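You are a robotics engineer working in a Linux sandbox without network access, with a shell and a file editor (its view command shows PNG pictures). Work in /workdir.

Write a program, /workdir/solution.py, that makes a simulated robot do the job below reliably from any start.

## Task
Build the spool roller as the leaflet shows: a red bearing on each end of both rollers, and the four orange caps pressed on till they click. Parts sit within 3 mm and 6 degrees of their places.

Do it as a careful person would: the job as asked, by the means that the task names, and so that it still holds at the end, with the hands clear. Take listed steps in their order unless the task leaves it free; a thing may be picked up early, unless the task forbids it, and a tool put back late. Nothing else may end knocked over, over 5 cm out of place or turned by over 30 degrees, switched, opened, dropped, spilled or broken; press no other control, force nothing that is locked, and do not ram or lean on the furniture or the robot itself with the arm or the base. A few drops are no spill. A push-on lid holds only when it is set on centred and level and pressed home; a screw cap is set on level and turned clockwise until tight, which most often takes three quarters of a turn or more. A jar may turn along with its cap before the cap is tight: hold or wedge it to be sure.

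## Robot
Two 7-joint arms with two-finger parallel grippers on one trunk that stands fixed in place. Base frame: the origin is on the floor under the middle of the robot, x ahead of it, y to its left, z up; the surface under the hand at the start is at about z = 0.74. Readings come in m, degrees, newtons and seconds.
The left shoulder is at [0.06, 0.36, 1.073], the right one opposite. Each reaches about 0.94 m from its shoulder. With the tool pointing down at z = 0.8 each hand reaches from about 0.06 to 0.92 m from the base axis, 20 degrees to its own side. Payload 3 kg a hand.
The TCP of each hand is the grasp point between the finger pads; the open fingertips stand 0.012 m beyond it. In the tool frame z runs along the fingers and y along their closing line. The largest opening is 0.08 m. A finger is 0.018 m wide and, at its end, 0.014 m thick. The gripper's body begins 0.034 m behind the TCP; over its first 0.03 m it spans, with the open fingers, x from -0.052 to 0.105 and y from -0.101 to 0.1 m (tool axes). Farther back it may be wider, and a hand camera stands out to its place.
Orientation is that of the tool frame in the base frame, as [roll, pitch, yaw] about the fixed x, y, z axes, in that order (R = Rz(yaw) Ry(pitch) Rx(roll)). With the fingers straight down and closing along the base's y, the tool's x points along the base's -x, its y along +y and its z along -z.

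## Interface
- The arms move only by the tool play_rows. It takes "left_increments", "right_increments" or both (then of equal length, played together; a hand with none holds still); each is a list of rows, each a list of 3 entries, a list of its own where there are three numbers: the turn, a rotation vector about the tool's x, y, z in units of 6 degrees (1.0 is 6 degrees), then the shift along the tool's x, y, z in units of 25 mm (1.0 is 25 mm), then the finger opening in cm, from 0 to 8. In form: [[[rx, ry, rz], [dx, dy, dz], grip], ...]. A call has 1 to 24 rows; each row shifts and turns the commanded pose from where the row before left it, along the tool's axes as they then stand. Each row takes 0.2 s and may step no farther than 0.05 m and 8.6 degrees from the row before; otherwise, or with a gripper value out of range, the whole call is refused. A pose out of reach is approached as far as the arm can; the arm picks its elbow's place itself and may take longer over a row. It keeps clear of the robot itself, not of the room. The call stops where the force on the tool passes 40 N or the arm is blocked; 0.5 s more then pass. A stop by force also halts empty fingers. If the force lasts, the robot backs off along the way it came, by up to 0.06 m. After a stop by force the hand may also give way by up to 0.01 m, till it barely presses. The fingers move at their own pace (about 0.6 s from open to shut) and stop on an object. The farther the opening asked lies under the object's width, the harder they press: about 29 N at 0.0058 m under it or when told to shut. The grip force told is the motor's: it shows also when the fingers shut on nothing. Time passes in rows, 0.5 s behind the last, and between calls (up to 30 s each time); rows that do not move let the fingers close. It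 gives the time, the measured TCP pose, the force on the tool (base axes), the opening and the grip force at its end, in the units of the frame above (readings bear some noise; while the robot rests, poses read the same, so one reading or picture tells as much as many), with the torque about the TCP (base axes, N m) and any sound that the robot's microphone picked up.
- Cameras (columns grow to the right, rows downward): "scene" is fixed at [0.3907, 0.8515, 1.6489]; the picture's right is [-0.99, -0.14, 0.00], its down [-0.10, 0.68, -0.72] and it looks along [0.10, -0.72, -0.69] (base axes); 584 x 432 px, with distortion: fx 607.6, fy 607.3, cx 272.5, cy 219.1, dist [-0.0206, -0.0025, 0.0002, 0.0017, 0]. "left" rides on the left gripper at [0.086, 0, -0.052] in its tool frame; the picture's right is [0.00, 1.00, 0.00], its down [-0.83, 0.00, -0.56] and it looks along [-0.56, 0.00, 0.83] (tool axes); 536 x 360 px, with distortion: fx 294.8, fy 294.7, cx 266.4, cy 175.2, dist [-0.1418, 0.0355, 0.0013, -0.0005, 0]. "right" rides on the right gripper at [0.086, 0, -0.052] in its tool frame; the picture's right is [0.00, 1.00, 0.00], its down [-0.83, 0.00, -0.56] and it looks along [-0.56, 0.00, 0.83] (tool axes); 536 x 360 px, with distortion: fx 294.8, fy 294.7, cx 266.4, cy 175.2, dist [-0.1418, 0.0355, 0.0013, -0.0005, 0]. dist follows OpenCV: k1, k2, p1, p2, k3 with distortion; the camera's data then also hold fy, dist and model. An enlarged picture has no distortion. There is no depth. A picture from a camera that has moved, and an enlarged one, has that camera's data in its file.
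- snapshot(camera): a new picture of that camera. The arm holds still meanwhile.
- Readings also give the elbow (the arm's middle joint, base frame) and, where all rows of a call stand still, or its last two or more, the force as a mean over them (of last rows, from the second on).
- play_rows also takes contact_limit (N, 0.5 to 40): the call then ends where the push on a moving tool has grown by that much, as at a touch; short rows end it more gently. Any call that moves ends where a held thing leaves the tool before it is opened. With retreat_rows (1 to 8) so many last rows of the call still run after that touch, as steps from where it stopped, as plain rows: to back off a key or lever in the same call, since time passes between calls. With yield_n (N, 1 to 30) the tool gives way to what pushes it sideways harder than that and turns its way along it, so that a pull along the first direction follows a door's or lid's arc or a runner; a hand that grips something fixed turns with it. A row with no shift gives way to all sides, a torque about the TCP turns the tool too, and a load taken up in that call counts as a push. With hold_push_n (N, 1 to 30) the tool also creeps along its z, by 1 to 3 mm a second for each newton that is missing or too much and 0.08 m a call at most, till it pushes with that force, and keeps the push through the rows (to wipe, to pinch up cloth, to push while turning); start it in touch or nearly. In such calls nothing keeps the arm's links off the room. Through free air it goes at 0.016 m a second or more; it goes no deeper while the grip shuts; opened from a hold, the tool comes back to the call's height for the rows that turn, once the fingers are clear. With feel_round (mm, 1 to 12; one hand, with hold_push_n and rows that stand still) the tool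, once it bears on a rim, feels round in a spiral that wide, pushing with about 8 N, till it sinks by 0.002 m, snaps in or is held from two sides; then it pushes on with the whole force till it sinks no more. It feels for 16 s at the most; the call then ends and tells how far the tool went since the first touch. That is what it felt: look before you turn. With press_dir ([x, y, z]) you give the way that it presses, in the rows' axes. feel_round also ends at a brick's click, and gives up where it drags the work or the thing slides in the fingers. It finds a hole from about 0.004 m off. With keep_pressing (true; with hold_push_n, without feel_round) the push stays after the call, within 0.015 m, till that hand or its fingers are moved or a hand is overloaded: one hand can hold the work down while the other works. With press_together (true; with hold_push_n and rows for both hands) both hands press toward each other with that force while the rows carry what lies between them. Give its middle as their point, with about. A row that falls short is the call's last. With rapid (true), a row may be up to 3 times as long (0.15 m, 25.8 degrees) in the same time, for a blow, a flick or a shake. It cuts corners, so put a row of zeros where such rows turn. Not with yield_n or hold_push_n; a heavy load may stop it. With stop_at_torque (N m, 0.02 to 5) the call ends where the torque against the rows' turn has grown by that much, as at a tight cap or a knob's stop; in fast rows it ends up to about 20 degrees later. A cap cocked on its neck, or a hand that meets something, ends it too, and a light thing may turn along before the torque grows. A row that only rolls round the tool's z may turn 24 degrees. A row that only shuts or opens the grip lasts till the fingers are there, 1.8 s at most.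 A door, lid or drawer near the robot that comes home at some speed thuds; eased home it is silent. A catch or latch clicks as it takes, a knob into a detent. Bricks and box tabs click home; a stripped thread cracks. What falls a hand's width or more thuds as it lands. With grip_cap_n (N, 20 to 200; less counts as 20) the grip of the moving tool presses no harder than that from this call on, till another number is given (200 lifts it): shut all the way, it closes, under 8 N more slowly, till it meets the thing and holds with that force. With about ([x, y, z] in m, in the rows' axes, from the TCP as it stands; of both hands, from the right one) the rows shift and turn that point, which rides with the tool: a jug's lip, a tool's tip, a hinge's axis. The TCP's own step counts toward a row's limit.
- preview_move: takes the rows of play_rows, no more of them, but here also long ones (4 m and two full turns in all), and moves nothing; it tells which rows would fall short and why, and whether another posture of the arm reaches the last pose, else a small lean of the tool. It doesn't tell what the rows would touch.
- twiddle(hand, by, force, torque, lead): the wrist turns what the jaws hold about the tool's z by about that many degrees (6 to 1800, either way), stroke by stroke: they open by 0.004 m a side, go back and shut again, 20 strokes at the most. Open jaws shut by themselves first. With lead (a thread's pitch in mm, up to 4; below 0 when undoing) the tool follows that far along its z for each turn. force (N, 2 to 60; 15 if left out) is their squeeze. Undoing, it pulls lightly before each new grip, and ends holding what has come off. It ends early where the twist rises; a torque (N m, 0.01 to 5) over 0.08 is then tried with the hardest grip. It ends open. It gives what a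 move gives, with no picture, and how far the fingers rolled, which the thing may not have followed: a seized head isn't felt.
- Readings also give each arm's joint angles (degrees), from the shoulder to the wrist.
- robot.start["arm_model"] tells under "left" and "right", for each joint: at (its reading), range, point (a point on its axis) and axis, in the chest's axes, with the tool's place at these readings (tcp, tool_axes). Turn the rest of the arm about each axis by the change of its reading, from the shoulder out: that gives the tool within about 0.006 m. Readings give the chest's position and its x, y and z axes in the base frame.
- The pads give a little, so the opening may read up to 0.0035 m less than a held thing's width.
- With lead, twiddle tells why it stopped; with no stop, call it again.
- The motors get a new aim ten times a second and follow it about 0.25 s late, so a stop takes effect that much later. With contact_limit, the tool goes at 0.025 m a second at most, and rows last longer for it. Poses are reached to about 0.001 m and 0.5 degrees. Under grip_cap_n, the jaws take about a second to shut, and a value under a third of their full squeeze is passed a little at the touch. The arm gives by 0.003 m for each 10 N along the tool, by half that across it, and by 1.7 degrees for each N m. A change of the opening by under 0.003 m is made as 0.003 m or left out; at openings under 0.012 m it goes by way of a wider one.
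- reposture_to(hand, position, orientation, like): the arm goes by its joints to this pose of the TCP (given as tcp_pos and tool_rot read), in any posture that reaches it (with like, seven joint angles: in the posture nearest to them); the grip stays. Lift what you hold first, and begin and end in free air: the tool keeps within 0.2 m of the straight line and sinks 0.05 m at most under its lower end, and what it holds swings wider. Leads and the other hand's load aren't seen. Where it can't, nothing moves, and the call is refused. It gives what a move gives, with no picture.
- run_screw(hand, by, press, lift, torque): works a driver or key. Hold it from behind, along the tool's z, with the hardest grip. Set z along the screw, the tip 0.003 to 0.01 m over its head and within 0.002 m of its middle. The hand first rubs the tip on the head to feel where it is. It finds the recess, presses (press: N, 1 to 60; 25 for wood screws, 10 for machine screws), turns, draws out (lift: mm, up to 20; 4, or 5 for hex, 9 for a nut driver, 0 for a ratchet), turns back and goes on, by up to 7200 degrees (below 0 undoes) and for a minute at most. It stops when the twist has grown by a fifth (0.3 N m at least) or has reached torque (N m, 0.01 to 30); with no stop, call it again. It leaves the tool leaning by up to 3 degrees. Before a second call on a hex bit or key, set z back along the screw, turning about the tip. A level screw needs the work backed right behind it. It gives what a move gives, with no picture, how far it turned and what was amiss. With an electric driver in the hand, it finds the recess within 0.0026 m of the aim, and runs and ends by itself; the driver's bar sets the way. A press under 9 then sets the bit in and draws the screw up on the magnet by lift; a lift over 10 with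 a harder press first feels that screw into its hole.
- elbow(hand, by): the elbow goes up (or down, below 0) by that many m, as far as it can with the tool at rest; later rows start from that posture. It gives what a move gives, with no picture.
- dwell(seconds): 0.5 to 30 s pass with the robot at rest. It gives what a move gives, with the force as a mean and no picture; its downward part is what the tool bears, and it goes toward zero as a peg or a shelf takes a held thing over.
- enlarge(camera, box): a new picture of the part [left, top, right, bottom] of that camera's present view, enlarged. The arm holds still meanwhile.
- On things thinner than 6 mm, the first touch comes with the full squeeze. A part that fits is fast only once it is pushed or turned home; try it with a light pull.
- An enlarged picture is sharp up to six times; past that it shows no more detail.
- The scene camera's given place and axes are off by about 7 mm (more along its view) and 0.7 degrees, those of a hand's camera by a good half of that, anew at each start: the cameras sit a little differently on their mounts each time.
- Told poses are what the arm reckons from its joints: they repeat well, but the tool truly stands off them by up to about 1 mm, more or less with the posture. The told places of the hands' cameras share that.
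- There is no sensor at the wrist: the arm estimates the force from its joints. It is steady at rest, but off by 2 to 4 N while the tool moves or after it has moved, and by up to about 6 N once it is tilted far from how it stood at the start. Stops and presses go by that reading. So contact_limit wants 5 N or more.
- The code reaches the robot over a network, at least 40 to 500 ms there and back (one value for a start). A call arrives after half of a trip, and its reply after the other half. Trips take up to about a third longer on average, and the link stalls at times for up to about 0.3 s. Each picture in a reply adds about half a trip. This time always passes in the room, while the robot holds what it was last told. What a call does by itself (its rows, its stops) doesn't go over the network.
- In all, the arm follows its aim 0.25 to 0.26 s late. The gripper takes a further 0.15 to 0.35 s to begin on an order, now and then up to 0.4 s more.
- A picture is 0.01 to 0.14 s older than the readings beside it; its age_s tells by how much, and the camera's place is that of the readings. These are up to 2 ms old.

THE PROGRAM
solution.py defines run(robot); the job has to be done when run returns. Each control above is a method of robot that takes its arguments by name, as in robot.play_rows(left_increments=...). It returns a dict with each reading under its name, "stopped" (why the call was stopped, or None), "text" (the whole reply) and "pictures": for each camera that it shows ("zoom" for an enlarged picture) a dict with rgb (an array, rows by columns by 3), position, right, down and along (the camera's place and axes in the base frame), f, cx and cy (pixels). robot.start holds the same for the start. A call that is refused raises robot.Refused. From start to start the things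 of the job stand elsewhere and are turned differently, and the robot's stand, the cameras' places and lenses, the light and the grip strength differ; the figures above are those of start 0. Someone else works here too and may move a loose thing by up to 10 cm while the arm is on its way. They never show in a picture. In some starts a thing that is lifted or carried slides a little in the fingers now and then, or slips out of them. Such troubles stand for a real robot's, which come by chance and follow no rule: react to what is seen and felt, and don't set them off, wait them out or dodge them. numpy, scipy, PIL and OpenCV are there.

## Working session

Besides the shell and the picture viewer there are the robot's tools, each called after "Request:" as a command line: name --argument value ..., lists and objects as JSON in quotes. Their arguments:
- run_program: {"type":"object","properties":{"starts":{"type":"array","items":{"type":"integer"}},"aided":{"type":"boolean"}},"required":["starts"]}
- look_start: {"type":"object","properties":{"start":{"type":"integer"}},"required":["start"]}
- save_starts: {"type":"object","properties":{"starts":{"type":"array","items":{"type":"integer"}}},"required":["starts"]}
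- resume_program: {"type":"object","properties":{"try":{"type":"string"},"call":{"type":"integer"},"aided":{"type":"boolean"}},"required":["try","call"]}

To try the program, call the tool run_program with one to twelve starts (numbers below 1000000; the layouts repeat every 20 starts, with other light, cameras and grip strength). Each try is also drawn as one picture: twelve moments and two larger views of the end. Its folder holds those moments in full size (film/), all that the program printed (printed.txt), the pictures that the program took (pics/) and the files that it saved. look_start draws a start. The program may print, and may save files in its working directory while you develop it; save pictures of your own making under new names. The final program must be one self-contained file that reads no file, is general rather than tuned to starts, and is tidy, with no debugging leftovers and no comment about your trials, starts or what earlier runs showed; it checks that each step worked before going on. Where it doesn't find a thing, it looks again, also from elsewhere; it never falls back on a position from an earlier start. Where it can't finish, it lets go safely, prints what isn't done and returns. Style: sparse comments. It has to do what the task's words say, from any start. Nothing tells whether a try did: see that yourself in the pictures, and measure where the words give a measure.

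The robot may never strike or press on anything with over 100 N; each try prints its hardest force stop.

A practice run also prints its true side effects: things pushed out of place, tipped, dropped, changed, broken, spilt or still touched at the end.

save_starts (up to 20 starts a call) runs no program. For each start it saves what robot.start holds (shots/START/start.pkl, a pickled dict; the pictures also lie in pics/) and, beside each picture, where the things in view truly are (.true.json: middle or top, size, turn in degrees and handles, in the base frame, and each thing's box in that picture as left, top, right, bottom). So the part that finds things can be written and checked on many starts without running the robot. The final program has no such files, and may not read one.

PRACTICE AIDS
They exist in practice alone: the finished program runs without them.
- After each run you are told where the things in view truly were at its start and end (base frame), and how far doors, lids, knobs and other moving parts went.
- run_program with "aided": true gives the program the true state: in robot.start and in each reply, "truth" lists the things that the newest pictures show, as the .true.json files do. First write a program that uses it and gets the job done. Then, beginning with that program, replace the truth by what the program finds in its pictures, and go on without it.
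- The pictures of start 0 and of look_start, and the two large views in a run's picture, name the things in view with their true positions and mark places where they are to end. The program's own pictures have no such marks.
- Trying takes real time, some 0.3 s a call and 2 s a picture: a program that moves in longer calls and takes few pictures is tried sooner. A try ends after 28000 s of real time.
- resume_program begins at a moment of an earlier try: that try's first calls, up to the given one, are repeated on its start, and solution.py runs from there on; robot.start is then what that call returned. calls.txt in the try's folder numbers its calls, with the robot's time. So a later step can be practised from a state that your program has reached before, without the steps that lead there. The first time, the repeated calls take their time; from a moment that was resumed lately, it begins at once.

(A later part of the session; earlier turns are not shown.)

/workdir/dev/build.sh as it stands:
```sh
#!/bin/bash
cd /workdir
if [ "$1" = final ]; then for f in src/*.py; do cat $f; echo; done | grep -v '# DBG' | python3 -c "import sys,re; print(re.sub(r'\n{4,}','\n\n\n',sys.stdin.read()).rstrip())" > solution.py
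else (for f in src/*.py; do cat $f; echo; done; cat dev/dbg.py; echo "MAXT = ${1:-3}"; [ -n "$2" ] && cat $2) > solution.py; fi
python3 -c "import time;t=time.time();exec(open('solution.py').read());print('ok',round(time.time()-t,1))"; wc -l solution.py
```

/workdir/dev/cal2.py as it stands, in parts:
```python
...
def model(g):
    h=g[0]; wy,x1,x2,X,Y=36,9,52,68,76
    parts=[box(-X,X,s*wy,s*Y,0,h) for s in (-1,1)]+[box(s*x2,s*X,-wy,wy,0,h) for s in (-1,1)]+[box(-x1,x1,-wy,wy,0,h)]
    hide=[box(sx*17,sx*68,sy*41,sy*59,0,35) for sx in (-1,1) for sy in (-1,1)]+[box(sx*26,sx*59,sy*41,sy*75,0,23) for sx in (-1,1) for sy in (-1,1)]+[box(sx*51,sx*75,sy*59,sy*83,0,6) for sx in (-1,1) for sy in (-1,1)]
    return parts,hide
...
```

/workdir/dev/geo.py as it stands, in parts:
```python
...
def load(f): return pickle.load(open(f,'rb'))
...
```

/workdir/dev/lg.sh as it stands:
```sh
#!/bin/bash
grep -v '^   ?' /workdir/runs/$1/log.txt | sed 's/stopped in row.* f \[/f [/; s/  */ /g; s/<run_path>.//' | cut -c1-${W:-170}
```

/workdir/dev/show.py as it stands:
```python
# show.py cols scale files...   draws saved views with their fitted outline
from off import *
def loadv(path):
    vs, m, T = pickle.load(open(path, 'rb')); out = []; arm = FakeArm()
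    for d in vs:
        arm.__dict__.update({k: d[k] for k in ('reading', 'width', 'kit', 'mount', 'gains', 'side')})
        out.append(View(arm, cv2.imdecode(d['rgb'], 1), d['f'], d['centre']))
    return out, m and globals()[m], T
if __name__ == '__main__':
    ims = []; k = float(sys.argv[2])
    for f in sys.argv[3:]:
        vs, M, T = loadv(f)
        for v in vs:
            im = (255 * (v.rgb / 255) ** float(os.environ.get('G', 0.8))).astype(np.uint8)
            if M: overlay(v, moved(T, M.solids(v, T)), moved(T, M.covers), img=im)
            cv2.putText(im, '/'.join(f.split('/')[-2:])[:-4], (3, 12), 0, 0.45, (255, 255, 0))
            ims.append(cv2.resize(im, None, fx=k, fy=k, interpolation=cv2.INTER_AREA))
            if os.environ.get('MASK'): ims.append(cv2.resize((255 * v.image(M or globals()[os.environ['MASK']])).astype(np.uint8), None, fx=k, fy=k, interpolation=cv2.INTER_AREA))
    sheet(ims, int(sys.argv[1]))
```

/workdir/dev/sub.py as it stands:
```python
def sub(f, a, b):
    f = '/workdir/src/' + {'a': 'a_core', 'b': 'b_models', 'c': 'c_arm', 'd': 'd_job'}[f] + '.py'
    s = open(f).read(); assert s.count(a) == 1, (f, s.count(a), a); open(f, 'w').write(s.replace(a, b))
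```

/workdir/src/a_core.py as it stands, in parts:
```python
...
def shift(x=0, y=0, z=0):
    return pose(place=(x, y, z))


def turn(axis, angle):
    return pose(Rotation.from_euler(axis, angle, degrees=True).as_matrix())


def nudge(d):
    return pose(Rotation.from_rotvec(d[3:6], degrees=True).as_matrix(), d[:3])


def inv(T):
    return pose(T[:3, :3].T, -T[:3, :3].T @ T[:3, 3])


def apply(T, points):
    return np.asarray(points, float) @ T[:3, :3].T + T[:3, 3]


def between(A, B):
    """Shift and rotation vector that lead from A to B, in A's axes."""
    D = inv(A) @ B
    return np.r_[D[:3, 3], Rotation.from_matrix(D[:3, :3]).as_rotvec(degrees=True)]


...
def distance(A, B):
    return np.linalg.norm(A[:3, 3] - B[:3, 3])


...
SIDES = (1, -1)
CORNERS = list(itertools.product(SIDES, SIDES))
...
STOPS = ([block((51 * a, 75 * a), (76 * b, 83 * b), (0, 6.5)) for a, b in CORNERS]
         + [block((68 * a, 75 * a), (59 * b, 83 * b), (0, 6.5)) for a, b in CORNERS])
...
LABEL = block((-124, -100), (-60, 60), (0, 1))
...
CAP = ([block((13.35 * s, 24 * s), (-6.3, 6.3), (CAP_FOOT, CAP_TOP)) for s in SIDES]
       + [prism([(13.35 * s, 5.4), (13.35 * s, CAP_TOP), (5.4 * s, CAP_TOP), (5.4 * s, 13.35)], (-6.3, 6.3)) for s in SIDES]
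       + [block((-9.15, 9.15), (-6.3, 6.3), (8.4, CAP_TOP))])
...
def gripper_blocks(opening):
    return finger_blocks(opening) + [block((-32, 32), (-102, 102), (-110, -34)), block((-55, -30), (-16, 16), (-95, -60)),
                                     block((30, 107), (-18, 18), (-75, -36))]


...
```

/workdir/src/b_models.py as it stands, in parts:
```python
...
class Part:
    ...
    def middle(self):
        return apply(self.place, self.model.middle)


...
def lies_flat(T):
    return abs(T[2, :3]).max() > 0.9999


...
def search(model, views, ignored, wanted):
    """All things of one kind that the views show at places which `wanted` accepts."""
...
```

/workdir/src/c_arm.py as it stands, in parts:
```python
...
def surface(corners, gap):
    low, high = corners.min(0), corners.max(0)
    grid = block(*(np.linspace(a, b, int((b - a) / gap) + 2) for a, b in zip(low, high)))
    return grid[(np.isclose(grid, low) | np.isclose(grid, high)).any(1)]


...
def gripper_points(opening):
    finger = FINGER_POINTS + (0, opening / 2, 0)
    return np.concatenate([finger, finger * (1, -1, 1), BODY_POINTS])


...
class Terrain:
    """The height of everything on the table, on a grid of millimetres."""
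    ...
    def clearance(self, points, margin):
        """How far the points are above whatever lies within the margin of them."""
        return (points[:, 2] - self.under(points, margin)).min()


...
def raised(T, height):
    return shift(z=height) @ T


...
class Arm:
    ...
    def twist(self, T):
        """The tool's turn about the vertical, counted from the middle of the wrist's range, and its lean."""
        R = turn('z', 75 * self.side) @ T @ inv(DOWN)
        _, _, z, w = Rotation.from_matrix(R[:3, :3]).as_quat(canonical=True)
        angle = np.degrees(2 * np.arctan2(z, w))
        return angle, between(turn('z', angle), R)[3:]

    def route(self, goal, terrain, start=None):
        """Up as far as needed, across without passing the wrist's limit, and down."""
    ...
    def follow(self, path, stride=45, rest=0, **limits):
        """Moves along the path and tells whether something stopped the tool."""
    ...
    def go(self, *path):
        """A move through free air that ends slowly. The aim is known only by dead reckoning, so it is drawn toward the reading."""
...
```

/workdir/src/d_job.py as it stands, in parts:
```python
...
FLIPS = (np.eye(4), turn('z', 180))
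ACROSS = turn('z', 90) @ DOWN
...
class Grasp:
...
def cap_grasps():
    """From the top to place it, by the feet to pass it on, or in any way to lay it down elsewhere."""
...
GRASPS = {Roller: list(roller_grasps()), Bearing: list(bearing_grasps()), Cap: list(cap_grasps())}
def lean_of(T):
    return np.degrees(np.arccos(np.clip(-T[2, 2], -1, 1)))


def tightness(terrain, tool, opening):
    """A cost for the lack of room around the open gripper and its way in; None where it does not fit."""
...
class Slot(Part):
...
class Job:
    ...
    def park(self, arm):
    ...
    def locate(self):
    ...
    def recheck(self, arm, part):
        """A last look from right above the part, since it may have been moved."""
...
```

```bash
cd /workdir; for s in 100 107 116 117; do echo == $s; W=150 dev/lg.sh 020_start$s | grep -B6 -A5 "TROUBLE"; done; for s in 103 108 112; do echo == $s; grep -h "40 N\|passed" runs/020_start$s/log.txt | cut -c1-220; done; echo == 109; W=150 dev/lg.sh 020_start109 | head -24; echo == 103;  W=220 dev/lg.sh 020_start103 | grep -m1 -B8 -A6 TROUBLE
```

```text
== 100
right grip cap w 47.6 for 48
pass at -70 190 [-66.6, 37.9, 61.7, 143.3, 26.5, 26.6, -123.4]
left go error [ 1.96 2.84 1.65 -0.28 0.2 -0.58]
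right in hand [ 0.9 0.12 -0.87 0.17 -0.24 0.5 ] 0.95
left grip cap w 47.4 for 48
left heard None stop f [ 0.6 -0.4 1.6] t 286.8
TROUBLE Trouble: a cap slipped out of the left hand
left sees cap [-90.85 301.62 6.3 ] tilt 0.0 [-0.7 0.4 -0.4]
left sees cap [-127.67 144.22 5.54] tilt 29.0 [-0. 0.9 -0.1]
right sees cap [ -93.33 -235.59 6.3 ] tilt 0.0 [-0. 0.1 -0.9]
right sees cap [ -67.5 -168.78 6.3 ] tilt 0.0 [ 0. -0.1 -0.9]
plan right cap [ -67.5 -168.78 6.3 ] cost 1.0 1.0 lean 0 twist 14
== 107
right recheck [-0.12 0.03 0.92 0.69 -0.03 0.16] 1.0 0.96
 truth [ 0.1 -0.1 -0.3]
right at grasp [-0.04 -0.03 -0.63 -0. 0. 0.1 ]
right grip cap w 47.7 for 48
pass at -70 190 [59.1, 22.7, -67.7, 152.8, 76.8, 68.6, -163.0]
right in hand [-0.61 0.22 2.25 -0.18 15.61 0.89] 0.98
TROUBLE Trouble: the hands met before the cap was reached
right lay down [ -85. -196.4 6.8] lean 15.61
left sees cap [-160.96 317.83 -5.7 ] tilt 0.0 [ 0.3 -0.5 0.2]
right sees cap [ -84.11 -189.79 6.3 ] tilt 0.0 [ 0.4 -0.3 -0.3]
plan right cap [ -84.11 -189.79 6.3 ] cost 1.0 1.0 lean 0 twist 16
right recheck [ 0.29 0.06 0.21 0.44 -0.08 0.14] 0.96 0.83
== 116
=== filled cap -1 1
plan left cap [-143.03 49.53 -0.78] cost 6.2 4.15 lean 17 twist -92
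left recheck [ 0.26 0.46 0.81 -0.24 -0.54 0.2 ] 0.99 0.98
 truth [ 0.9 -0.9 -0.6]
left at grasp [-0.3 -0.04 0.11 -0.03 -0.04 -0.22]
left grip cap w 0.0 for 48
TROUBLE Trouble: the left hand missed a cap
left sees cap [-149.91 -6.48 -5.7 ] tilt 0.0 [ 1. -0.6 0.4]
right sees cap [-150.39 -6.47 -5.7 ] tilt 0.0 [-0. -0. 0.1]
plan right cap [-150.39 -6.47 -5.7 ] cost 10.1 9.67 lean 0 twist -64
right recheck [ 0.3 0.23 -0.62 2.01 -0.14 0.44] 0.93 0.95
 truth [ 0.7 -0.2 0.1]
== 117
=== filled cap 1 1
plan left cap [-79.21 277.38 6.3 ] cost 1.3 1.0 lean 0 twist 54
left recheck [-0.33 0.02 -0.07 0.29 -0.17 -0.18] 1.0 0.97
 truth [ 0.1 -0.2 0.5]
left at grasp [ 0.28 0.59 -0.62 -0.1 0. 0.03]
left grip cap w 10.0 for 48
TROUBLE Trouble: the left hand missed a cap
left sees cap [-88.94 247.67 6.3 ] tilt 0.0 [ 0.6 -0.6 0.5]
left sees cap [-42.43 176.24 6.3 ] tilt 0.0 [ 0. -0.1 0.5]
right sees cap [ -95.42 -162.83 6.3 ] tilt 0.0 [-0.6 0.4 -0.5]
plan right cap [ -95.42 -162.83 6.3 ] cost 1.5 1.0 lean 0 twist -69
right recheck [ 0.93 0.14 0.34 0.88 0.18 -0.2 ] 1.0 0.97
== 103
right heard snap stop stopped in row 6 (right hand): the force on the tool passed its limit at 40 N (the readings are from after the stop); the commanded pose is now the me f [-0.1  0.1  0.5] t 403.5
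== 108
left heard None stop stopped in row 2 (left hand): the force on the tool passed its limit at 40 N (the readings are from after the stop); the commanded pose is now the mea f [-2.4  2.3  1. ] t 293.3
== 112
left heard None stop stopped in row 2 (right hand): the force on the tool passed its limit at 40 N (the readings are from after the stop); the commanded pose is now the me f [-3.4 -2.2  0.1] t 437.6
== 109
frame 0.92 [478. -30. 752.]
left cal 0.99 [ 2.27 0.3 0.7 0.07 -0.3 -0.34] [479.79 -29.95 751.27]
left sees roller [ 79.94 205.53 19.21] tilt 89.0 [-0.5 0.7 -0.5]
left sees bearing [ 5.32 230.61 12.97] tilt 90.0 [-0.1 0.7 -0.8]
left sees bearing [ 5.12 150.93 12.97] tilt 89.0 [-0.2 1. -0.8]
left sees cap [-113.08 120.36 6.3 ] tilt 0.0 [-0.4 0.3 -0.4]
left sees cap [ 31.74 324.17 5.54] tilt 33.0 [ 0.2 0.2 -0.2]
right cal 1.0 [ 2.04 -4.57 1.05 -0.03 0.23 0.16] [479.99 -30.07 751.59]
right sees roller [-213.13 -12.91 19.68] tilt 88.0 [-293.2 192.4 0.3]
right sees roller [ 80.01 -204.9 18.59] tilt 90.0 [-0.3 -0.1 -0.8]
right sees bearing [ 5.03 -230.75 12.98] tilt 89.0 [-0.3 -0.8 -0.4]
right sees bearing [ 5.17 -150.91 12.96] tilt 90.0 [-0.1 -1. -0.4]
right sees cap [ 16.1 -257.11 6.3 ] tilt 0.0 [-0.3 -0.2 -0.1]
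right sees cap [ -98.85 -153.16 6.3 ] tilt 0.0 [-0.1 -0.1 -0.1]
plan right roller [-213.13 -12.91 19.68] cost 0.2 0.0 lean 2 twist 14
right recheck [0. 0. 0. 0. 0. 0.] 0 -0.61
TROUBLE Trouble: a roller is no longer where it was
left sees roller [ 80.1 205.29 18.79] tilt 89.0 [-0.3 0.4 -0.9]
left sees bearing [ 5.25 230.54 12.98] tilt 89.0 [-0.2 0.6 -0.7]
left sees bearing [ 5.16 150.51 12.95] tilt 90.0 [-0.2 0.6 -0.8]
left sees cap [-113.07 120.16 6.3 ] tilt 0.0 [-0.4 0.1 -0.4]
left sees cap [ 31.78 323.95 5.28] tilt 33.0 [ 0.3 0. -0.4]
right sees roller [-226.63 -56.32 3.14] tilt 88.0 [-306.7 149. -16.3]
right sees roller [ 80.05 -205.33 19.55] tilt 90.0 [-0.3 -0.5 0.1]
== 103
right heard None stop f [-1. 1.1 0.4] t 397.2
right felt 1.77 [ 0.76 -0.48 -1.78 -0.05 -0.66 -0.18]
right heard snap stop f [-0.1 0.1 0.5] t 403.5
right press 1.98 [-0.1 0.1 0.5] snap
right offset cap [ 0.15 -0.07 0.18 -0.93 0.38 0.24] 0.99
=== filled cap -1 -1
 preview right hand would fall short: row 8 (row 8: joint 4 at its end (1 is at the shoulder); short by 0.009 m and 3.0 degrees; another posture of the arm reaches the last pose)
 preview left hand would fall short: row 8, 9, 10, 11, 12, 13 (row 8: the arm would meet the other arm; short by 0.049 m and 10.0 degrees; another posture of the arm reaches the last pose)
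TROUBLE Trouble: no cap can be grasped
right sees cap [-150.1 -158.63 -0.08] tilt 29.0 [-0.6 0.9 -1. ]
TROUBLE Trouble: no cap can be grasped
right sees cap [-150.24 -158.42 -0.98] tilt 29.0 [-0.7 1.2 -1.9]
TROUBLE Trouble: no cap can be grasped
right sees cap [-150.42 -158.58 -1.15] tilt 29.0 [-0.9 1. -2. ]
TROUBLE Trouble: no cap can be grasped
```

```bash
cd /workdir; grep "stop" runs/020_start100/log.txt | grep 286.8 | cut -c1-300; for s in 108 112; do grep -B4 -A3 "passed its limit" runs/020_start$s/log.txt | cut -c1-150; done; grep "? roller" runs/020_start109/log.txt | head -12; ls runs/020_start109/*.pkl | head -8;  python3 dev/show.py 3 0.5 runs/020_start109/v003_survey.pkl; MASK=Roller python3 dev/show.py 2 0.5 runs/020_start109/v003_survey.pkl
```

```text
left heard None stop stopped in row 4 (left hand): the held thing left the tool; the commanded pose is now the measured one f [ 0.6 -0.4  1.6] t 286.8
left grip cap w 47.7 for 48
pass at -70 190 [-30.8, 10.3, 39.6, 155.1, 78.4, 39.2, -154.7]
left in hand [ 0.56  0.21 -0.91 -0.06 -0.21 -0.3 ] 0.97
right grip cap w 47.4 for 48
left heard None stop stopped in row 2 (left hand): the force on the tool passed its limit at 40 N (the readings are from after the stop); the commande
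right frame [ 0.08 -0.47 -0.15  0.07] 1.0
right in hand [-0.13  0.77 -0.72  0.32  0.52  0.15] 0.99
right offset bearing [-0.12  0.15  0.09  0.09 -0.    0.08] 0.98
left grip cap w 47.5 for 48
pass at -70 190 [-54.2, 58.3, 61.8, 141.3, -27.1, 8.9, -69.7]
left in hand [ 0.58  0.05 -1.06  0.17  0.09 -0.12] 0.97
right grip cap w 47.3 for 48
left heard None stop stopped in row 2 (right hand): the force on the tool passed its limit at 40 N (the readings are from after the stop); the command
right frame [-0.28 -0.03 -0.13 -0.11] 0.95
right in hand [-0.01  1.18 -0.67  0.08  0.44  0.15] 1.0
right cap short 5.77 [-0.14  0.14 -5.77 -0.04 -0.24 -0.26]
   ? roller [ 85.26 199.81  10.  ] 1843 0.79 [ 79.94 205.53  19.21]
   ? roller [-197.76   -7.23   10.  ] 361 0.46 [-213.13  -12.91   19.68]
   ? roller [-196.79   -7.57   10.  ] 328 0.04 [-247.79   37.05    2.  ]
   ? roller [  84.82 -191.01   10.  ] 1650 0.73 [  80.01 -204.9    18.59]
   ? roller [ 84.76 199.49  10.  ] 1885 0.79 [ 80.1  205.29  18.79]
   ? roller [-196.49   -7.97   10.  ] 335 0.54 [-226.63  -56.32    3.14]
   ? roller [-195.72   -7.92   10.  ] 310 -0.1 [-221.18  -43.89    8.42]
   ? roller [  85.55 -190.44   10.  ] 1618 0.72 [  80.05 -205.33   19.55]
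   ? roller [ 85.42 198.85  10.  ] 1836 0.77 [ 80.57 205.27  18.32]
   ? roller [-197.29   -6.38   10.  ] 352 0.75 [-226.68  -29.59    1.07]
   ? roller [  85.29 -190.79   10.  ] 1600 0.72 [  80.15 -204.86   18.76]
   ? roller [ 85.46 198.7   10.  ] 1846 0.79 [ 80.22 205.04  18.88]
runs/020_start109/v001_spot.pkl
runs/020_start109/v002_survey.pkl
runs/020_start109/v003_survey.pkl
runs/020_start109/v004_recheck.pkl
runs/020_start109/v005_survey.pkl
runs/020_start109/v006_survey.pkl
runs/020_start109/v007_recheck.pkl
runs/020_start109/v008_survey.pkl
```

View /workdir/pics/m.png

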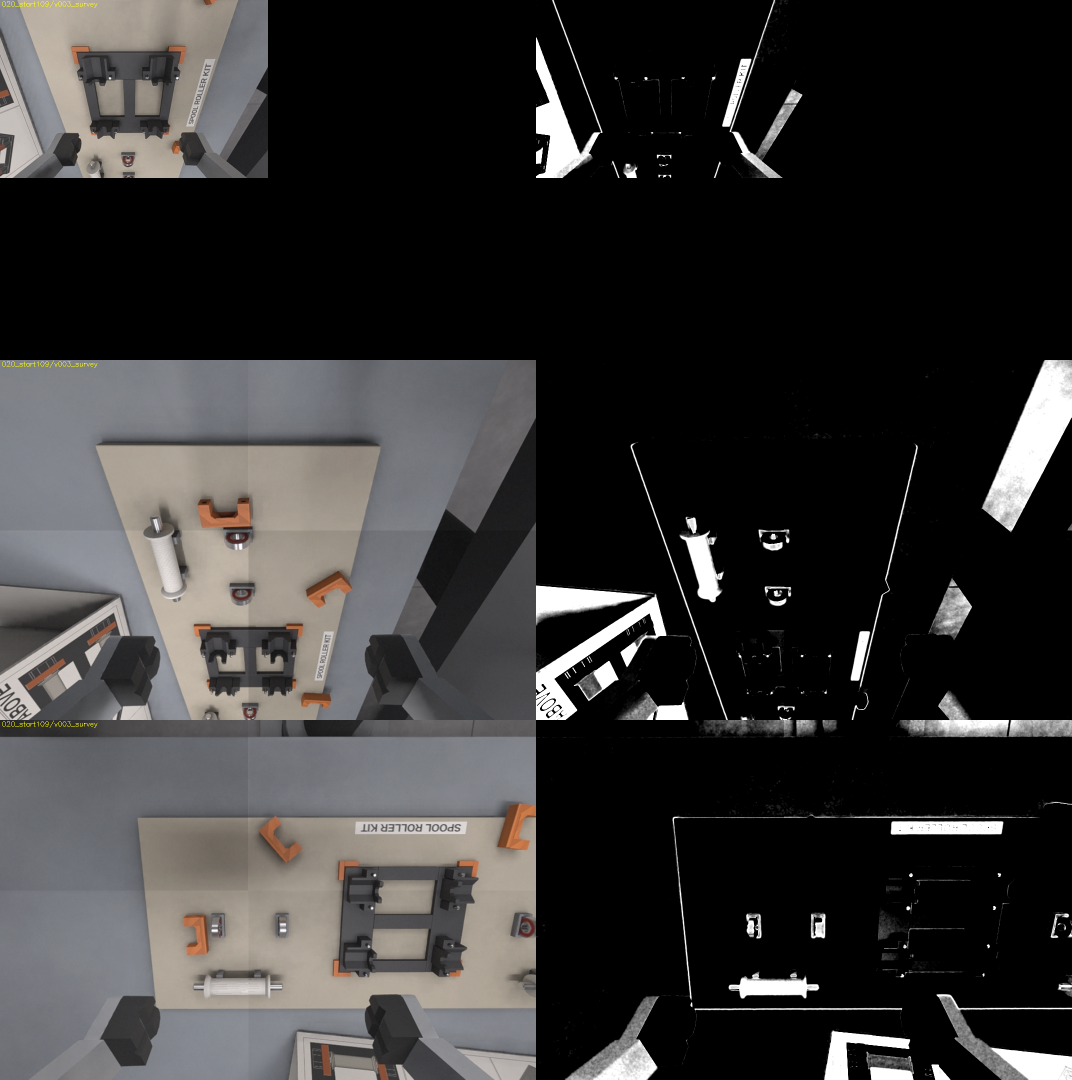

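```bash
cd /workdir; cat > dev/x_plan.py <<'E'
def run(robot):
    job = Job(robot)
    job.locate()
    part = min((p for p in job.loose if p.model is Cap), key=lambda p: p.middle[0])
    print(part.place.round(2))
    terrain = job.terrain(without=part)
    opts = []
    for g in GRASPS[Cap]:
        tool = part.place @ g.tool
        t = tightness(terrain, tool, g.opening) if tool[2, 2] < -0.7 else None
        if t is not None: opts.append((g.cost + t, g, tool))
    print(len(opts))
    arm = job.arms[-1]
    job.park(job.arms[1]); job.park(arm)
    seen = []
    for c, g, tool in sorted(opts, key=lambda o: o[0]):
        if any(np.linalg.norm(between(T, tool)[3:]) < 5 for T in seen): continue
        seen.append(tool)
        path = arm.route(tool @ shift(z=-45), terrain) + [tool]
        thinned = path[:-3][::len(path) // 16 + 1] + path[-3:]
        rows = arm.rows(thinned, 1000, 170)
        text = robot.preview_move(right_increments=rows)['text']
        print(round(c,1), g.width, 'z', tool[:3,2].round(2), 'twist', round(arm.twist(tool)[0]), 'rows', len(rows), [round(T[2,3]) for T in thinned[-4:]], text[:190])
E
dev/build.sh 3 dev/x_plan.py;  python3 dev/show.py 2 0.7 $(ls runs/020_start103/*survey.pkl | tail -1)
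```

```text
ok 0.5
1429 solution.py
```

Request:
run_program --starts '[103]' --aided true

```text
start 103: the program ran to its end; ended at 53 s after 33 calls; force stops 0; side effects: none; picture: runs/021_start103/film.png
truly, at the start (base frame, m): white roller middle [0.51, 0.125, 0.771], turned -177.0 degrees; white roller middle [0.51, -0.285, 0.771], turned -177.0 degrees; red ball bearing middle [0.435, 0.07, 0.765], turned -179.0 degrees; red ball bearing middle [0.435, 0.15, 0.765], turned -179.0 degrees; red ball bearing middle [0.435, -0.23, 0.765], turned -179.0 degrees; red ball bearing middle [0.435, -0.31, 0.765], turned -179.0 degrees; orange bearing cap middle [0.309, 0.083, 0.758], turned 171.0 degrees; orange bearing cap middle [0.435, 0.181, 0.758], turned 82.0 degrees; orange bearing cap middle [0.28, -0.239, 0.752], turned 142.0 degrees; orange bearing cap middle [0.324, -0.314, 0.758], turned 121.0 degrees; leaflet middle [0.722, 0.007, 0.873], turned -82.0 degrees; black roller frame middle [0.43, -0.08, 0.769], turned -90.0 degrees; spool roller kit board middle [0.43, -0.08, 0.753], turned -90.0 degrees; blue cloth middle [0.614, 0.365, 0.763], its own corners [[0.537, 0.388, 0.741], [0.544, 0.276, 0.747], [0.691, 0.399, 0.741], [0.598, 0.426, 0.758]], 21% lying open
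truly, at the end (base frame, m): white roller middle [0.51, 0.125, 0.771], turned -177.0 degrees; white roller middle [0.51, -0.285, 0.771], turned -177.0 degrees; red ball bearing middle [0.435, 0.07, 0.765], turned -179.0 degrees; red ball bearing middle [0.435, -0.23, 0.765], turned -179.0 degrees; red ball bearing middle [0.435, -0.31, 0.765], turned -179.0 degrees; orange bearing cap middle [0.309, 0.083, 0.758], turned 171.0 degrees; orange bearing cap middle [0.435, 0.181, 0.758], turned 82.0 degrees; orange bearing cap middle [0.28, -0.239, 0.752], turned 142.0 degrees; orange bearing cap middle [0.324, -0.314, 0.758], turned 121.0 degrees; blue cloth middle [0.614, 0.365, 0.763], its own corners [[0.537, 0.388, 0.741], [0.544, 0.276, 0.747], [0.691, 0.399, 0.741], [0.598, 0.426, 0.758]], 21% lying open
[[  -0.62   -0.38   -0.68 -145.65]
 [  -0.78    0.3     0.54 -162.52]
 [  -0.      0.87   -0.49    2.66]
 [   0.      0.      0.      1.  ]]
0
```

View /workdir/pics/m.png

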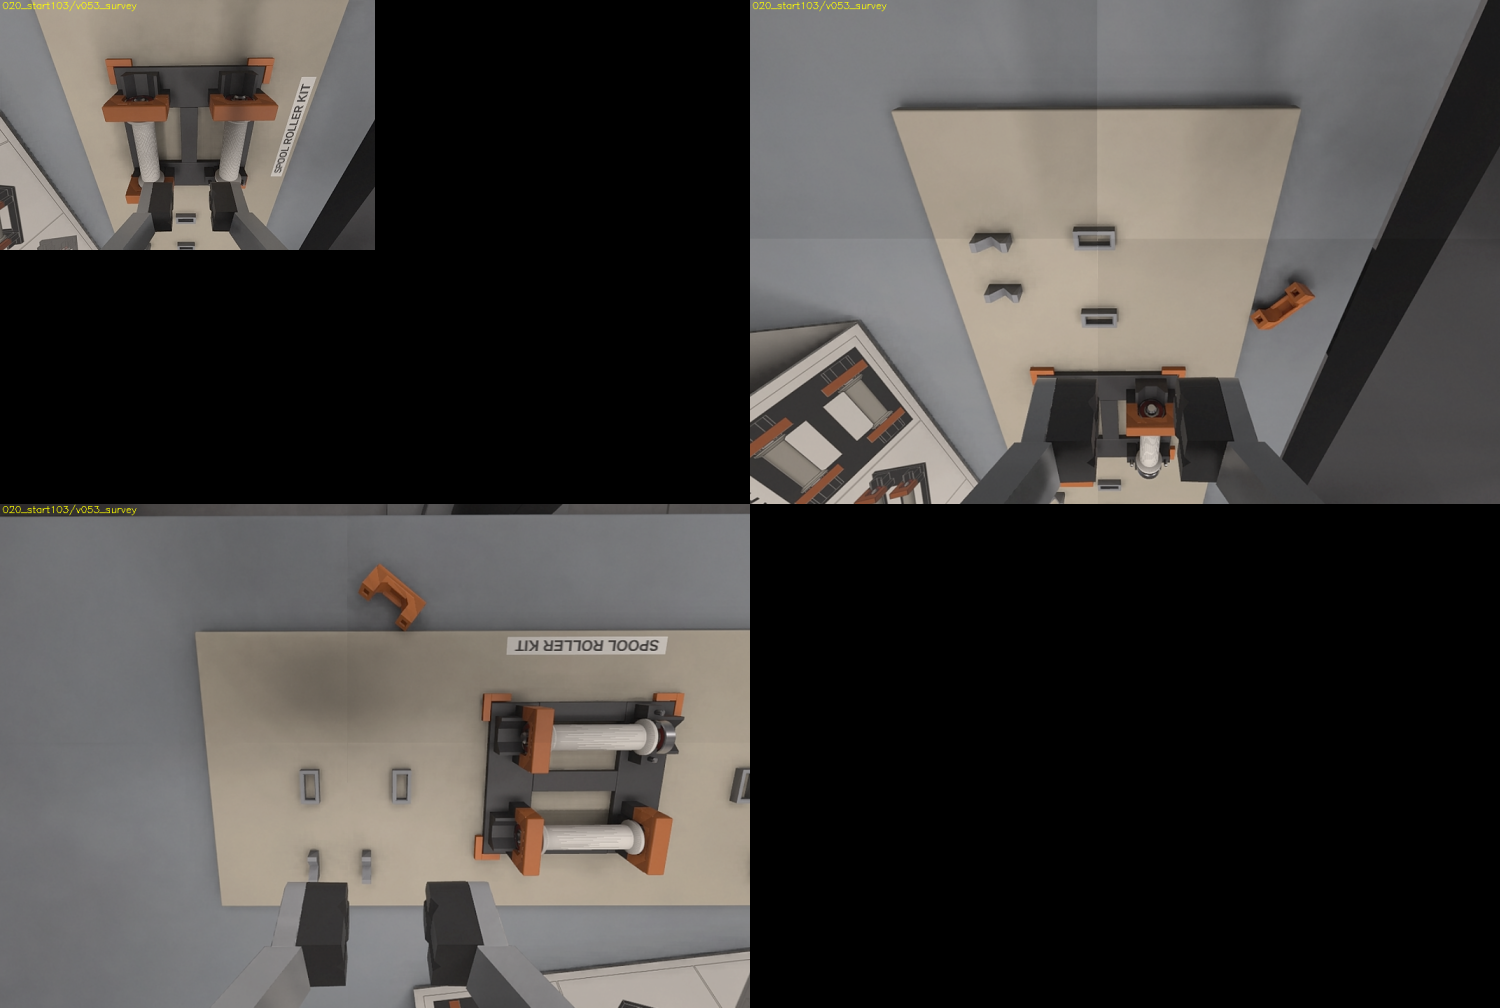

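```bash
cd /workdir/dev; cat off.py | head -30; python3 - <<'E'
from sub import sub
sub('d', """    for (centre, axes, width), angle, flip, depth, offset in itertools.product(
            lines, range(0, 360, 15), FLIPS, (2, 5, 8, 11), (0, -5, 5)):
        tool = shift(*centre) @ axes @ turn('x', angle) @ flip @ ACROSS @ shift(x=offset, z=-depth)
        steepness = -ups @ tool[:3, 2]
        fits = (steepness > 0.66) & ((apply(tool, np.concatenate(gripper_blocks(width + 12))) @ ups.T).min(0) > floors + 2)
        if fits.any():
            yield Grasp(tool, width, width + 10, 9 + abs(depth - 4) / 6 + abs(offset) / 5 + (costs + 8 * (1 - steepness))[fits].min() / 2)
""", """    skin = np.concatenate([surface(solid, 1.5) for solid in CAP[:2] + CAP[4:]])
    for (centre, axes, width), angle, depth, offset in itertools.product(
            lines, range(0, 360, 15), (2, 5, 8, 11, 13, 15), (0, -4, 4, -8, 8)):
        tool = shift(*centre) @ axes @ turn('x', angle) @ ACROSS @ shift(x=offset, z=-depth)
        x, y, z = apply(inv(tool), skin).T
        bite = 2 * np.count_nonzero((abs(x) < 8) & (-6 < z) & (z < 11) & (y > width / 2 - 0.5))
        steepness = -ups @ tool[:3, 2]
        for flip in FLIPS if bite > 40 else ():
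            lowest = (apply(tool @ flip, np.concatenate(gripper_blocks(width + 12))) @ ups.T).min(0)
            fits = (steepness > 0.66) & (lowest > floors + 2)
            if fits.any():
                yield Grasp(tool @ flip, width, width + 10, 8 + 200 / bite + (costs + 8 * (1 - steepness))[fits].min() / 2)
""")
E
cat > caps_all.py <<'E'
from show import *
import glob, multiprocessing as mp
def one(d):
    parts = []
    for f in sorted(glob.glob(d + '/v*_survey.pkl'))[:2]:
        vs, _, _ = loadv(f); side = vs[0].arm.side
        for M, look in ((Roller, [LABEL]), (Bearing, []), (Cap, STOPS)):
            parts += [(M.name, p.place) for p in search(M, vs, look, lambda p: (-140 if M is Roller else -200) < p[0] < 140 and -15 < p[1] * side < 520)]
    return d, parts, vs[0].arm.kit
if __name__ == '__main__':
    with mp.Pool(6) as P: r = P.map(one, sorted(glob.glob('/workdir/runs/017_*') + glob.glob('/workdir/runs/020_*')))
    pickle.dump(r, open('/workdir/dev/parts.pkl', 'wb'))
    for d, parts, kit in r: print(d[-12:], ''.join(n[0] for n, _ in parts))
E
nproc; time python3 caps_all.py
```

```text
import sys, pickle, json, glob, os, time
import numpy as np, cv2
np.set_printoptions(precision=2, suppress=True, linewidth=170)
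for _f in sorted(glob.glob('/workdir/src/*.py')): exec(compile(open(_f).read(), _f, 'exec'))
log=keep=lambda *a,**k:None
class FakeArm:
    def __init__(s): s.mount = np.eye(4); s.tool = np.eye(4); s.width = 80; s.gains = np.ones(3, np.float32) / 150
def loadview(path, arm):
    p = pickle.load(open(path, 'rb'))
    arm.tool = pose(p['tR'], 1000 * p['tp']); arm.width = 1000 * p['w']
    return View(p, arm)
S010 = [0, 1, 2, 3, 6, 7, 9, 12, 14, 16, 18, 19]
def overlay(view, solids, hidden=(), col=(0, 255, 0), img=None, k=1):
    im = view.rgb.astype(np.uint8).copy() if img is None else img
    if img is None and k != 1: im = cv2.resize(im, None, fx=k, fy=k, interpolation=cv2.INTER_CUBIC)
    p, n = contour(view, solids, hidden, 2)
    for u, v in np.round((view.project(p) + .5) * k - .5).astype(int): im[v, u] = col
    return im
def sheet(ims, cols, out='/workdir/pics/m.png'):
    h = max(i.shape[0] for i in ims); w = max(i.shape[1] for i in ims)
    W = np.zeros((h * ((len(ims) + cols - 1) // cols), w * cols, 3), np.uint8)
    for k, i in enumerate(ims): W[k // cols * h:k // cols * h + i.shape[0], k % cols * w:k % cols * w + i.shape[1]] = i if i.ndim == 3 else i[..., None]
    cv2.imwrite(out, W[..., ::-1])
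2
s/017_start1 rbbccrbbccc
/017_start14 rbbccrbbcc
/017_start18 rbbccrbbcc
s/017_start2 rbbccrbbcc
s/017_start3 rbbccrbbcc
s/017_start4 rbbccrbbcc
s/017_start5 rbbccrbbcc
s/017_start6 rbbccrbbcc
s/017_start7 rbbccrbbcc
s/017_start9 rbbccrbbcc
020_start100 rbbccrbbcc
020_start103 rbbccrbbcc
020_start107 rbbccrbbcc
020_start108 rbbccrbbcc
020_start109 rbbccrbbcc
020_start110 rbbccrbbcc
020_start111 rbbccrbbcc
020_start112 rbbccrbbcc
020_start113 rbbccrbbcc
020_start115 rbbccrbbcc
020_start116 rbbccrbbcc
020_start117 rbbccrbbcc
real	1m0.868s
user	1m59.410s
sys	0m0.720s
```

```bash
cd /workdir/dev; cat > caps_eval.py <<'E'
from off import *
t=time.time(); G=list(cap_grasps()); print(len(G), time.time()-t)
r = pickle.load(open('parts.pkl','rb'))
built = [s for sl in [Slot(Roller, x, 0) for x in SIDES] + [Slot(m, x, y) for m in (Bearing, Cap) for x, y in CORNERS] for s in sl.body]
rng = np.random.default_rng(0)
for d, parts, kit in r:
    caps = [Part(Cap, T) for n, T in parts if n == 'cap']
    for c in caps:
        terrain = Terrain(built + [s for o in caps if np.linalg.norm(o.middle-c.middle)>12 for s in o.body])
        res=[]
        for k in range(1 if lies_flat(c.place) else 4):
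            P = c.place if k == 0 else shift(*rng.normal(0,0.8,3)) @ c.place @ nudge(np.r_[0,0,0,rng.normal(0,1.5,3)])
            o = []
            for g in G:
                tool = P @ g.tool
                t = tightness(terrain, tool, g.opening) if tool[2,2] < -0.7 else None
                if t is not None: o.append((g.cost + t + lean_of(tool)/15, g.width, lean_of(tool)))
            res.append((len(o), np.round(min(o),0).tolist() if o else None))
        if any(n < 20 or b[0] > 5 for n, b in res): print(d[-9:], c.middle.round(), 'base x', round(apply(kit, c.middle)[0]), c.place[2,:3], res)
E
time python3 caps_eval.py
```

```text
4042 0.4980809688568115
17_start1 [-135.   -1.   -0.] base x 296 [0.03 0.71 0.71] [(89, [11.0, 48.0, 2.0]), (88, [11.0, 48.0, 3.0]), (56, [11.0, 48.0, 3.0]), (70, [11.0, 48.0, 2.0])]
17_start1 [-135.   -0.   -0.] base x 296 [-0.    0.76  0.65] [(98, [11.0, 48.0, 11.0]), (81, [11.0, 48.0, 9.0]), (85, [11.0, 48.0, 3.0]), (94, [11.0, 48.0, 5.0])]
7_start14 [-133.   50.    3.] base x 347 [-0.4   0.91 -0.  ] [(229, [10.0, 25.0, 6.0]), (216, [10.0, 25.0, 7.0]), (215, [10.0, 25.0, 6.0]), (219, [10.0, 25.0, 8.0])]
7_start14 [-135.  228.    2.] base x 345 [ 0.37  0.93 -0.04] [(239, [10.0, 25.0, 7.0]), (245, [10.0, 25.0, 7.0]), (304, [10.0, 25.0, 6.0]), (261, [10.0, 25.0, 8.0])]
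7_start14 [   0. -275.    6.] base x 480 [0. 1. 0.] [(193, [10.0, 25.0, 0.0])]
7_start18 [-148.  254.    0.] base x 333 [ 0.  0. -1.] [(183, [12.0, 48.0, 0.0])]
17_start2 [-147. -306.    1.] base x 333 [-0.28  0.96  0.02] [(285, [10.0, 25.0, 1.0]), (276, [10.0, 25.0, 3.0]), (283, [10.0, 25.0, 1.0]), (345, [10.0, 25.0, 0.0])]
17_start3 [-150. -159.   -1.] base x 281 [-0.01  0.87 -0.49] [(14, [11.0, 48.0, 1.0]), (0, None), (26, [7.0, 48.0, 17.0]), (10, [12.0, 48.0, 4.0])]
17_start4 [-79. 117.   6.] base x 451 [ 0.  1. -0.] [(162, [9.0, 25.0, 0.0])]
17_start5 [-11. 101.   6.] base x 519 [ 0.  1. -0.] [(78, [9.0, 48.0, 0.0])]
17_start6 [-136.  294.    3.] base x 445 [-0.25  0.94  0.25] [(266, [11.0, 25.0, 21.0]), (317, [11.0, 25.0, 15.0]), (302, [11.0, 48.0, 14.0]), (226, [11.0, 25.0, 20.0])]
17_start9 [ 32. 324.   4.] base x 513 [ 0.26  0.84 -0.48] [(35, [12.0, 25.0, 29.0]), (40, [12.0, 25.0, 28.0]), (37, [12.0, 25.0, 29.0]), (9, [12.0, 25.0, 31.0])]
_start100 [-128.  144.    6.] base x 453 [-0.49  0.87  0.01] [(252, [10.0, 25.0, 1.0]), (214, [10.0, 25.0, 3.0]), (210, [10.0, 25.0, 4.0]), (239, [10.0, 25.0, 1.0])]
_start103 [-150. -159.    0.] base x 280 [-0.    0.87 -0.49] [(27, [5.0, 48.0, 17.0]), (39, [6.0, 48.0, 22.0]), (15, [11.0, 48.0, 1.0]), (0, None)]
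_start108 [-140. -242.    2.] base x 340 [-0.27  0.95  0.15] [(223, [11.0, 25.0, 9.0]), (162, [11.0, 25.0, 11.0]), (265, [11.0, 25.0, 9.0]), (207, [11.0, 25.0, 10.0])]
_start109 [ 32. 324.   6.] base x 512 [ 0.25  0.84 -0.47] [(48, [12.0, 25.0, 28.0]), (55, [12.0, 25.0, 27.0]), (20, [12.0, 25.0, 30.0]), (25, [12.0, 25.0, 29.0])]
_start111 [-146. -154.   -6.] base x 334 [ 0.  1. -0.] [(66, [9.0, 48.0, 0.0])]
_start112 [ 38. 322.   6.] base x 617 [ 0.26  0.81 -0.53] [(22, [13.0, 25.0, 32.0]), (11, [13.0, 25.0, 32.0]), (16, [12.0, 25.0, 32.0]), (30, [12.0, 25.0, 31.0])]
_start113 [-41. 128.   6.] base x 488 [-0.  1.  0.] [(144, [10.0, 25.0, 0.0])]
_start113 [-132.  303.    2.] base x 397 [-0.21  0.9  -0.37] [(209, [4.0, 48.0, 25.0]), (210, [5.0, 48.0, 24.0]), (96, [11.0, 48.0, 17.0]), (185, [4.0, 48.0, 25.0])]
_start113 [ -54. -160.    6.] base x 475 [ 0.  1. -0.] [(168, [9.0, 25.0, 0.0])]
_start116 [-143.   50.   -1.] base x 387 [ 0.    0.87 -0.49] [(79, [5.0, 48.0, 17.0]), (79, [5.0, 48.0, 17.0]), (58, [10.0, 48.0, 1.0]), (70, [5.0, 48.0, 17.0])]
real	0m46.749s
user	0m46.806s
sys	0m0.056s
```

```bash
cd /workdir/dev; python3 - <<'E'
from sub import sub
sub('d', "(2, 5, 8, 11, 13, 15)", "(2, 5, 8, 11, 13, 15, 17)")
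sub('d', """    if terrain.clearance(points, 1) < 1:
        return None
    return sum(cost for margin, cost in ((2, 6), (4, 1.5)) if terrain.clearance(points, margin) < 1)
""", """    if terrain.clearance(points, 1) < 0.2:
        return None
    return sum(cost for margin, cost in ((1, 4), (2, 6), (4, 1.5)) if terrain.clearance(points, margin) < 1)
""")
sub('d', """def tightness(""", """def alike(A, B):
    return distance(A, B) < 25 and np.linalg.norm(between(A, B)[3:]) < 14


def tightness(""")
sub('d', """        s = arm.side
        stations""", """        s, arm.opening = arm.side, 80
        stations""")
sub('d', """            return -200 < p[0] < 140 and -15 < p[1] * arm.side < 520
""", """            return (-140 if model is Roller else -200) < p[0] < 140 and -15 < p[1] * arm.side < 520
""")
sub('b', """                if score > model.least and all(np.linalg.norm(part.middle - p.middle) > 7 for p in found):
""", """                new = all(np.linalg.norm(part.middle - p.middle) > 7 for p in found)
                if new and score > model.least and np.linalg.norm((part.middle - near)[:2]) < model.size + 12:
""")
sub('b', """        self.model, self.place, self.misses = model, place, 0
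""", """        self.model, self.place = model, place
""")
sub('d', """        self.x, self.y, self.filled, self.clicked = x, y, False, False
""", """        self.x, self.y, self.filled, self.clicked, self.pushes = x, y, False, False, 0
""")
sub('d', """(slot.misses < 2 or model is Cap):
                slot.misses += 1
""", """(slot.pushes < 2 or model is Cap):
                slot.pushes += 1
""")
sub('d', "slot.misses = 0", "slot.pushes = 0")
sub('d', """        self.loose, self.stale, self.parked = [], set(SIDES), set()
""", """        self.loose, self.failed_grasps, self.stale, self.parked = [], [], set(SIDES), set()
""")
sub('d', """                for arm in self.arms.values() if tight is not None else ():
                    twist, across = abs(arm.twist(tool)[0]), max(0, -tool[1, 3] * arm.side)
                    cost = (grasp.cost + tight + lean_of(tool) / 15 + (twist / 100) ** 2 + across / 30 + 4 * part.misses
                            + 0.5 * (arm in self.parked))
""", """                if tight is None:
                    continue
                doubt = sum(2 + 3 * alike(T, tool) for T in self.failed_grasps if distance(T, tool) < 40)
                for arm in self.arms.values():
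                    twist, across = abs(arm.twist(tool)[0]), max(0, -tool[1, 3] * arm.side)
                    cost = (grasp.cost + tight + doubt + lean_of(tool) / 15 + (twist / 100) ** 2 + across / 30
                            + 0.5 * (arm in self.parked))
""")
sub('d', """any(a is arm and distance(T, tool) < 25 and np.linalg.norm(between(T, tool)[3:]) < 14 for a, T in refused)""", """any(a is arm and alike(T, tool) for a, T in refused)""")
sub('d', """        self.recheck(arm, part)
        tool = part.place @ grasp.tool
        if self.terrain(without=part).clearance(apply(tool, gripper_points(grasp.opening)), 0) < 0:
            part.misses += 0.5
            return False
        part.misses += 1
""", """        self.failed_grasps.append(part.place @ grasp.tool)
        self.recheck(arm, part)
        tool = part.place @ grasp.tool
        if self.terrain(without=part).clearance(apply(tool, gripper_points(grasp.opening)), 0) < 0:
            self.failed_grasps.pop()
            return False
""")
sub('d', """        self.loose.remove(part)
        arm.go(raised(tool, 20))
""", """        self.loose.remove(part)
        arm.go(raised(tool, 20))
        self.failed_grasps.pop()
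""")
sub('d', """        back = giver.tool @ shift(z=-35)
        giver.follow([back, shift(y=60 * giver.side, z=60) @ back])
""", """        back = giver.tool @ shift(x=4, z=-24)
        giver.follow([giver.tool @ shift(x=3, z=-3), back], 6, rest=1)
        giver.follow([shift(y=60 * giver.side, z=60) @ back])
""")
E
grep -n misses ../src/d_job.py; cd ..; dev/build.sh 3 dev/x_plan.py
```

```text
ok 0.9
1444 solution.py
```

Request:
run_program --starts '[103]' --aided true

```text
start 103: the program ran to its end; ended at 56 s after 43 calls; force stops 0; side effects: none; picture: runs/022_start103/film.png
truly, at the start (base frame, m): white roller middle [0.51, 0.125, 0.771], turned -177.0 degrees; white roller middle [0.51, -0.285, 0.771], turned -177.0 degrees; red ball bearing middle [0.435, 0.07, 0.765], turned -179.0 degrees; red ball bearing middle [0.435, 0.15, 0.765], turned -179.0 degrees; red ball bearing middle [0.435, -0.23, 0.765], turned -179.0 degrees; red ball bearing middle [0.435, -0.31, 0.765], turned -179.0 degrees; orange bearing cap middle [0.309, 0.083, 0.758], turned 171.0 degrees; orange bearing cap middle [0.435, 0.181, 0.758], turned 82.0 degrees; orange bearing cap middle [0.28, -0.239, 0.752], turned 142.0 degrees; orange bearing cap middle [0.324, -0.314, 0.758], turned 121.0 degrees; leaflet middle [0.722, 0.007, 0.873], turned -82.0 degrees; black roller frame middle [0.43, -0.08, 0.769], turned -90.0 degrees; spool roller kit board middle [0.43, -0.08, 0.753], turned -90.0 degrees; blue cloth middle [0.614, 0.365, 0.763], its own corners [[0.537, 0.388, 0.741], [0.544, 0.276, 0.747], [0.691, 0.399, 0.741], [0.598, 0.426, 0.758]], 21% lying open
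truly, at the end (base frame, m): white roller middle [0.51, 0.125, 0.771], turned -177.0 degrees; white roller middle [0.51, -0.285, 0.771], turned -177.0 degrees; red ball bearing middle [0.435, 0.07, 0.765], turned -179.0 degrees; red ball bearing middle [0.435, -0.23, 0.765], turned -179.0 degrees; red ball bearing middle [0.435, -0.31, 0.765], turned -179.0 degrees; orange bearing cap middle [0.309, 0.083, 0.758], turned 171.0 degrees; orange bearing cap middle [0.435, 0.181, 0.758], turned 82.0 degrees; orange bearing cap middle [0.28, -0.239, 0.752], turned 142.0 degrees; orange bearing cap middle [0.324, -0.314, 0.758], turned 121.0 degrees; blue cloth middle [0.614, 0.365, 0.763], its own corners [[0.537, 0.388, 0.741], [0.544, 0.276, 0.747], [0.691, 0.399, 0.741], [0.598, 0.426, 0.758]], 21% lying open
[[  -0.62   -0.38   -0.69 -145.33]
 [  -0.78    0.3     0.54 -162.42]
 [  -0.      0.87   -0.48    2.65]
 [   0.      0.      0.      1.  ]]
40
11.0 48 z [-0.01  0.01 -1.  ] twist -113 rows 13 [77, 59, 59, 14] right hand would fall short: row 10, 11, 12 (row 10: joint 4 at its end (1 is at the shoulder); short by 0.032 m and 7.0 degrees; another posture of the arm reaches the last pose)
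11.2 48 z [ 0.19 -0.15 -0.97] twist -113 rows 13 [76, 59, 59, 15] right hand would fall short: row 7, 8, 9, 10, 11, 12 (row 7: joint 2, 4 at its end (1 is at the shoulder); short by 0.035 m and 7.0 degrees; another posture of the arm reaches the last pose)
11.2 48 z [ 0.19 -0.15 -0.97] twist 67 rows 8 [89, 59, 59, 15] right hand would fall short: row 5, 6, 7, 8 (row 5: joint 2, 4 at its end (1 is at the shoulder); short by 0.048 m and 11.0 degrees; another posture of the arm reaches the last pose)
11.2 48 z [-0.01  0.01 -1.  ] twist 67 rows 8 [76, 59, 59, 14] right hand would fall short: row 5, 6 (row 5: joint 4 at its end (1 is at the shoulder); short by 0.017 m and 4.0 degrees; another posture of the arm reaches the last pose)
12.5 48 z [-0.21  0.17 -0.96] twist -113 rows 13 [77, 59, 59, 16] every row is in reach
12.7 48 z [-0.21  0.17 -0.96] twist 67 rows 8 [89, 59, 59, 16] every row is in reach
13.8 48 z [-0.4   0.32 -0.86] twist -113 rows 13 [73, 55, 55, 16] every row is in reach
20.0 48 z [ 0.38 -0.3  -0.87] twist -113 rows 14 [68, 56, 50, 11] right hand would fall short: row 5, 6, 7, 8, 9, 10, 11, 12, 14 (row 5: joint 4 at its end (1 is at the shoulder); short by 0.009 m and 2.0 degrees; another posture of the arm reaches the las
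20.0 48 z [ 0.38 -0.3  -0.87] twist 67 rows 9 [81, 51, 50, 11] right hand would fall short: row 4, 5, 6, 7, 8, 9 (row 4: joint 2, 4 at its end (1 is at the shoulder); short by 0.016 m and 4.0 degrees; another posture of the arm reaches the last pose)
22.7 48 z [ 0.55 -0.43 -0.72] twist 67 rows 10 [55, 51, 40, 8] right hand would fall short: row 4, 5, 6, 7, 8, 9, 10 (row 4: the arm would meet the robot's body; short by 0.026 m and 6.0 degrees; another posture of the arm reaches the last pose)
```

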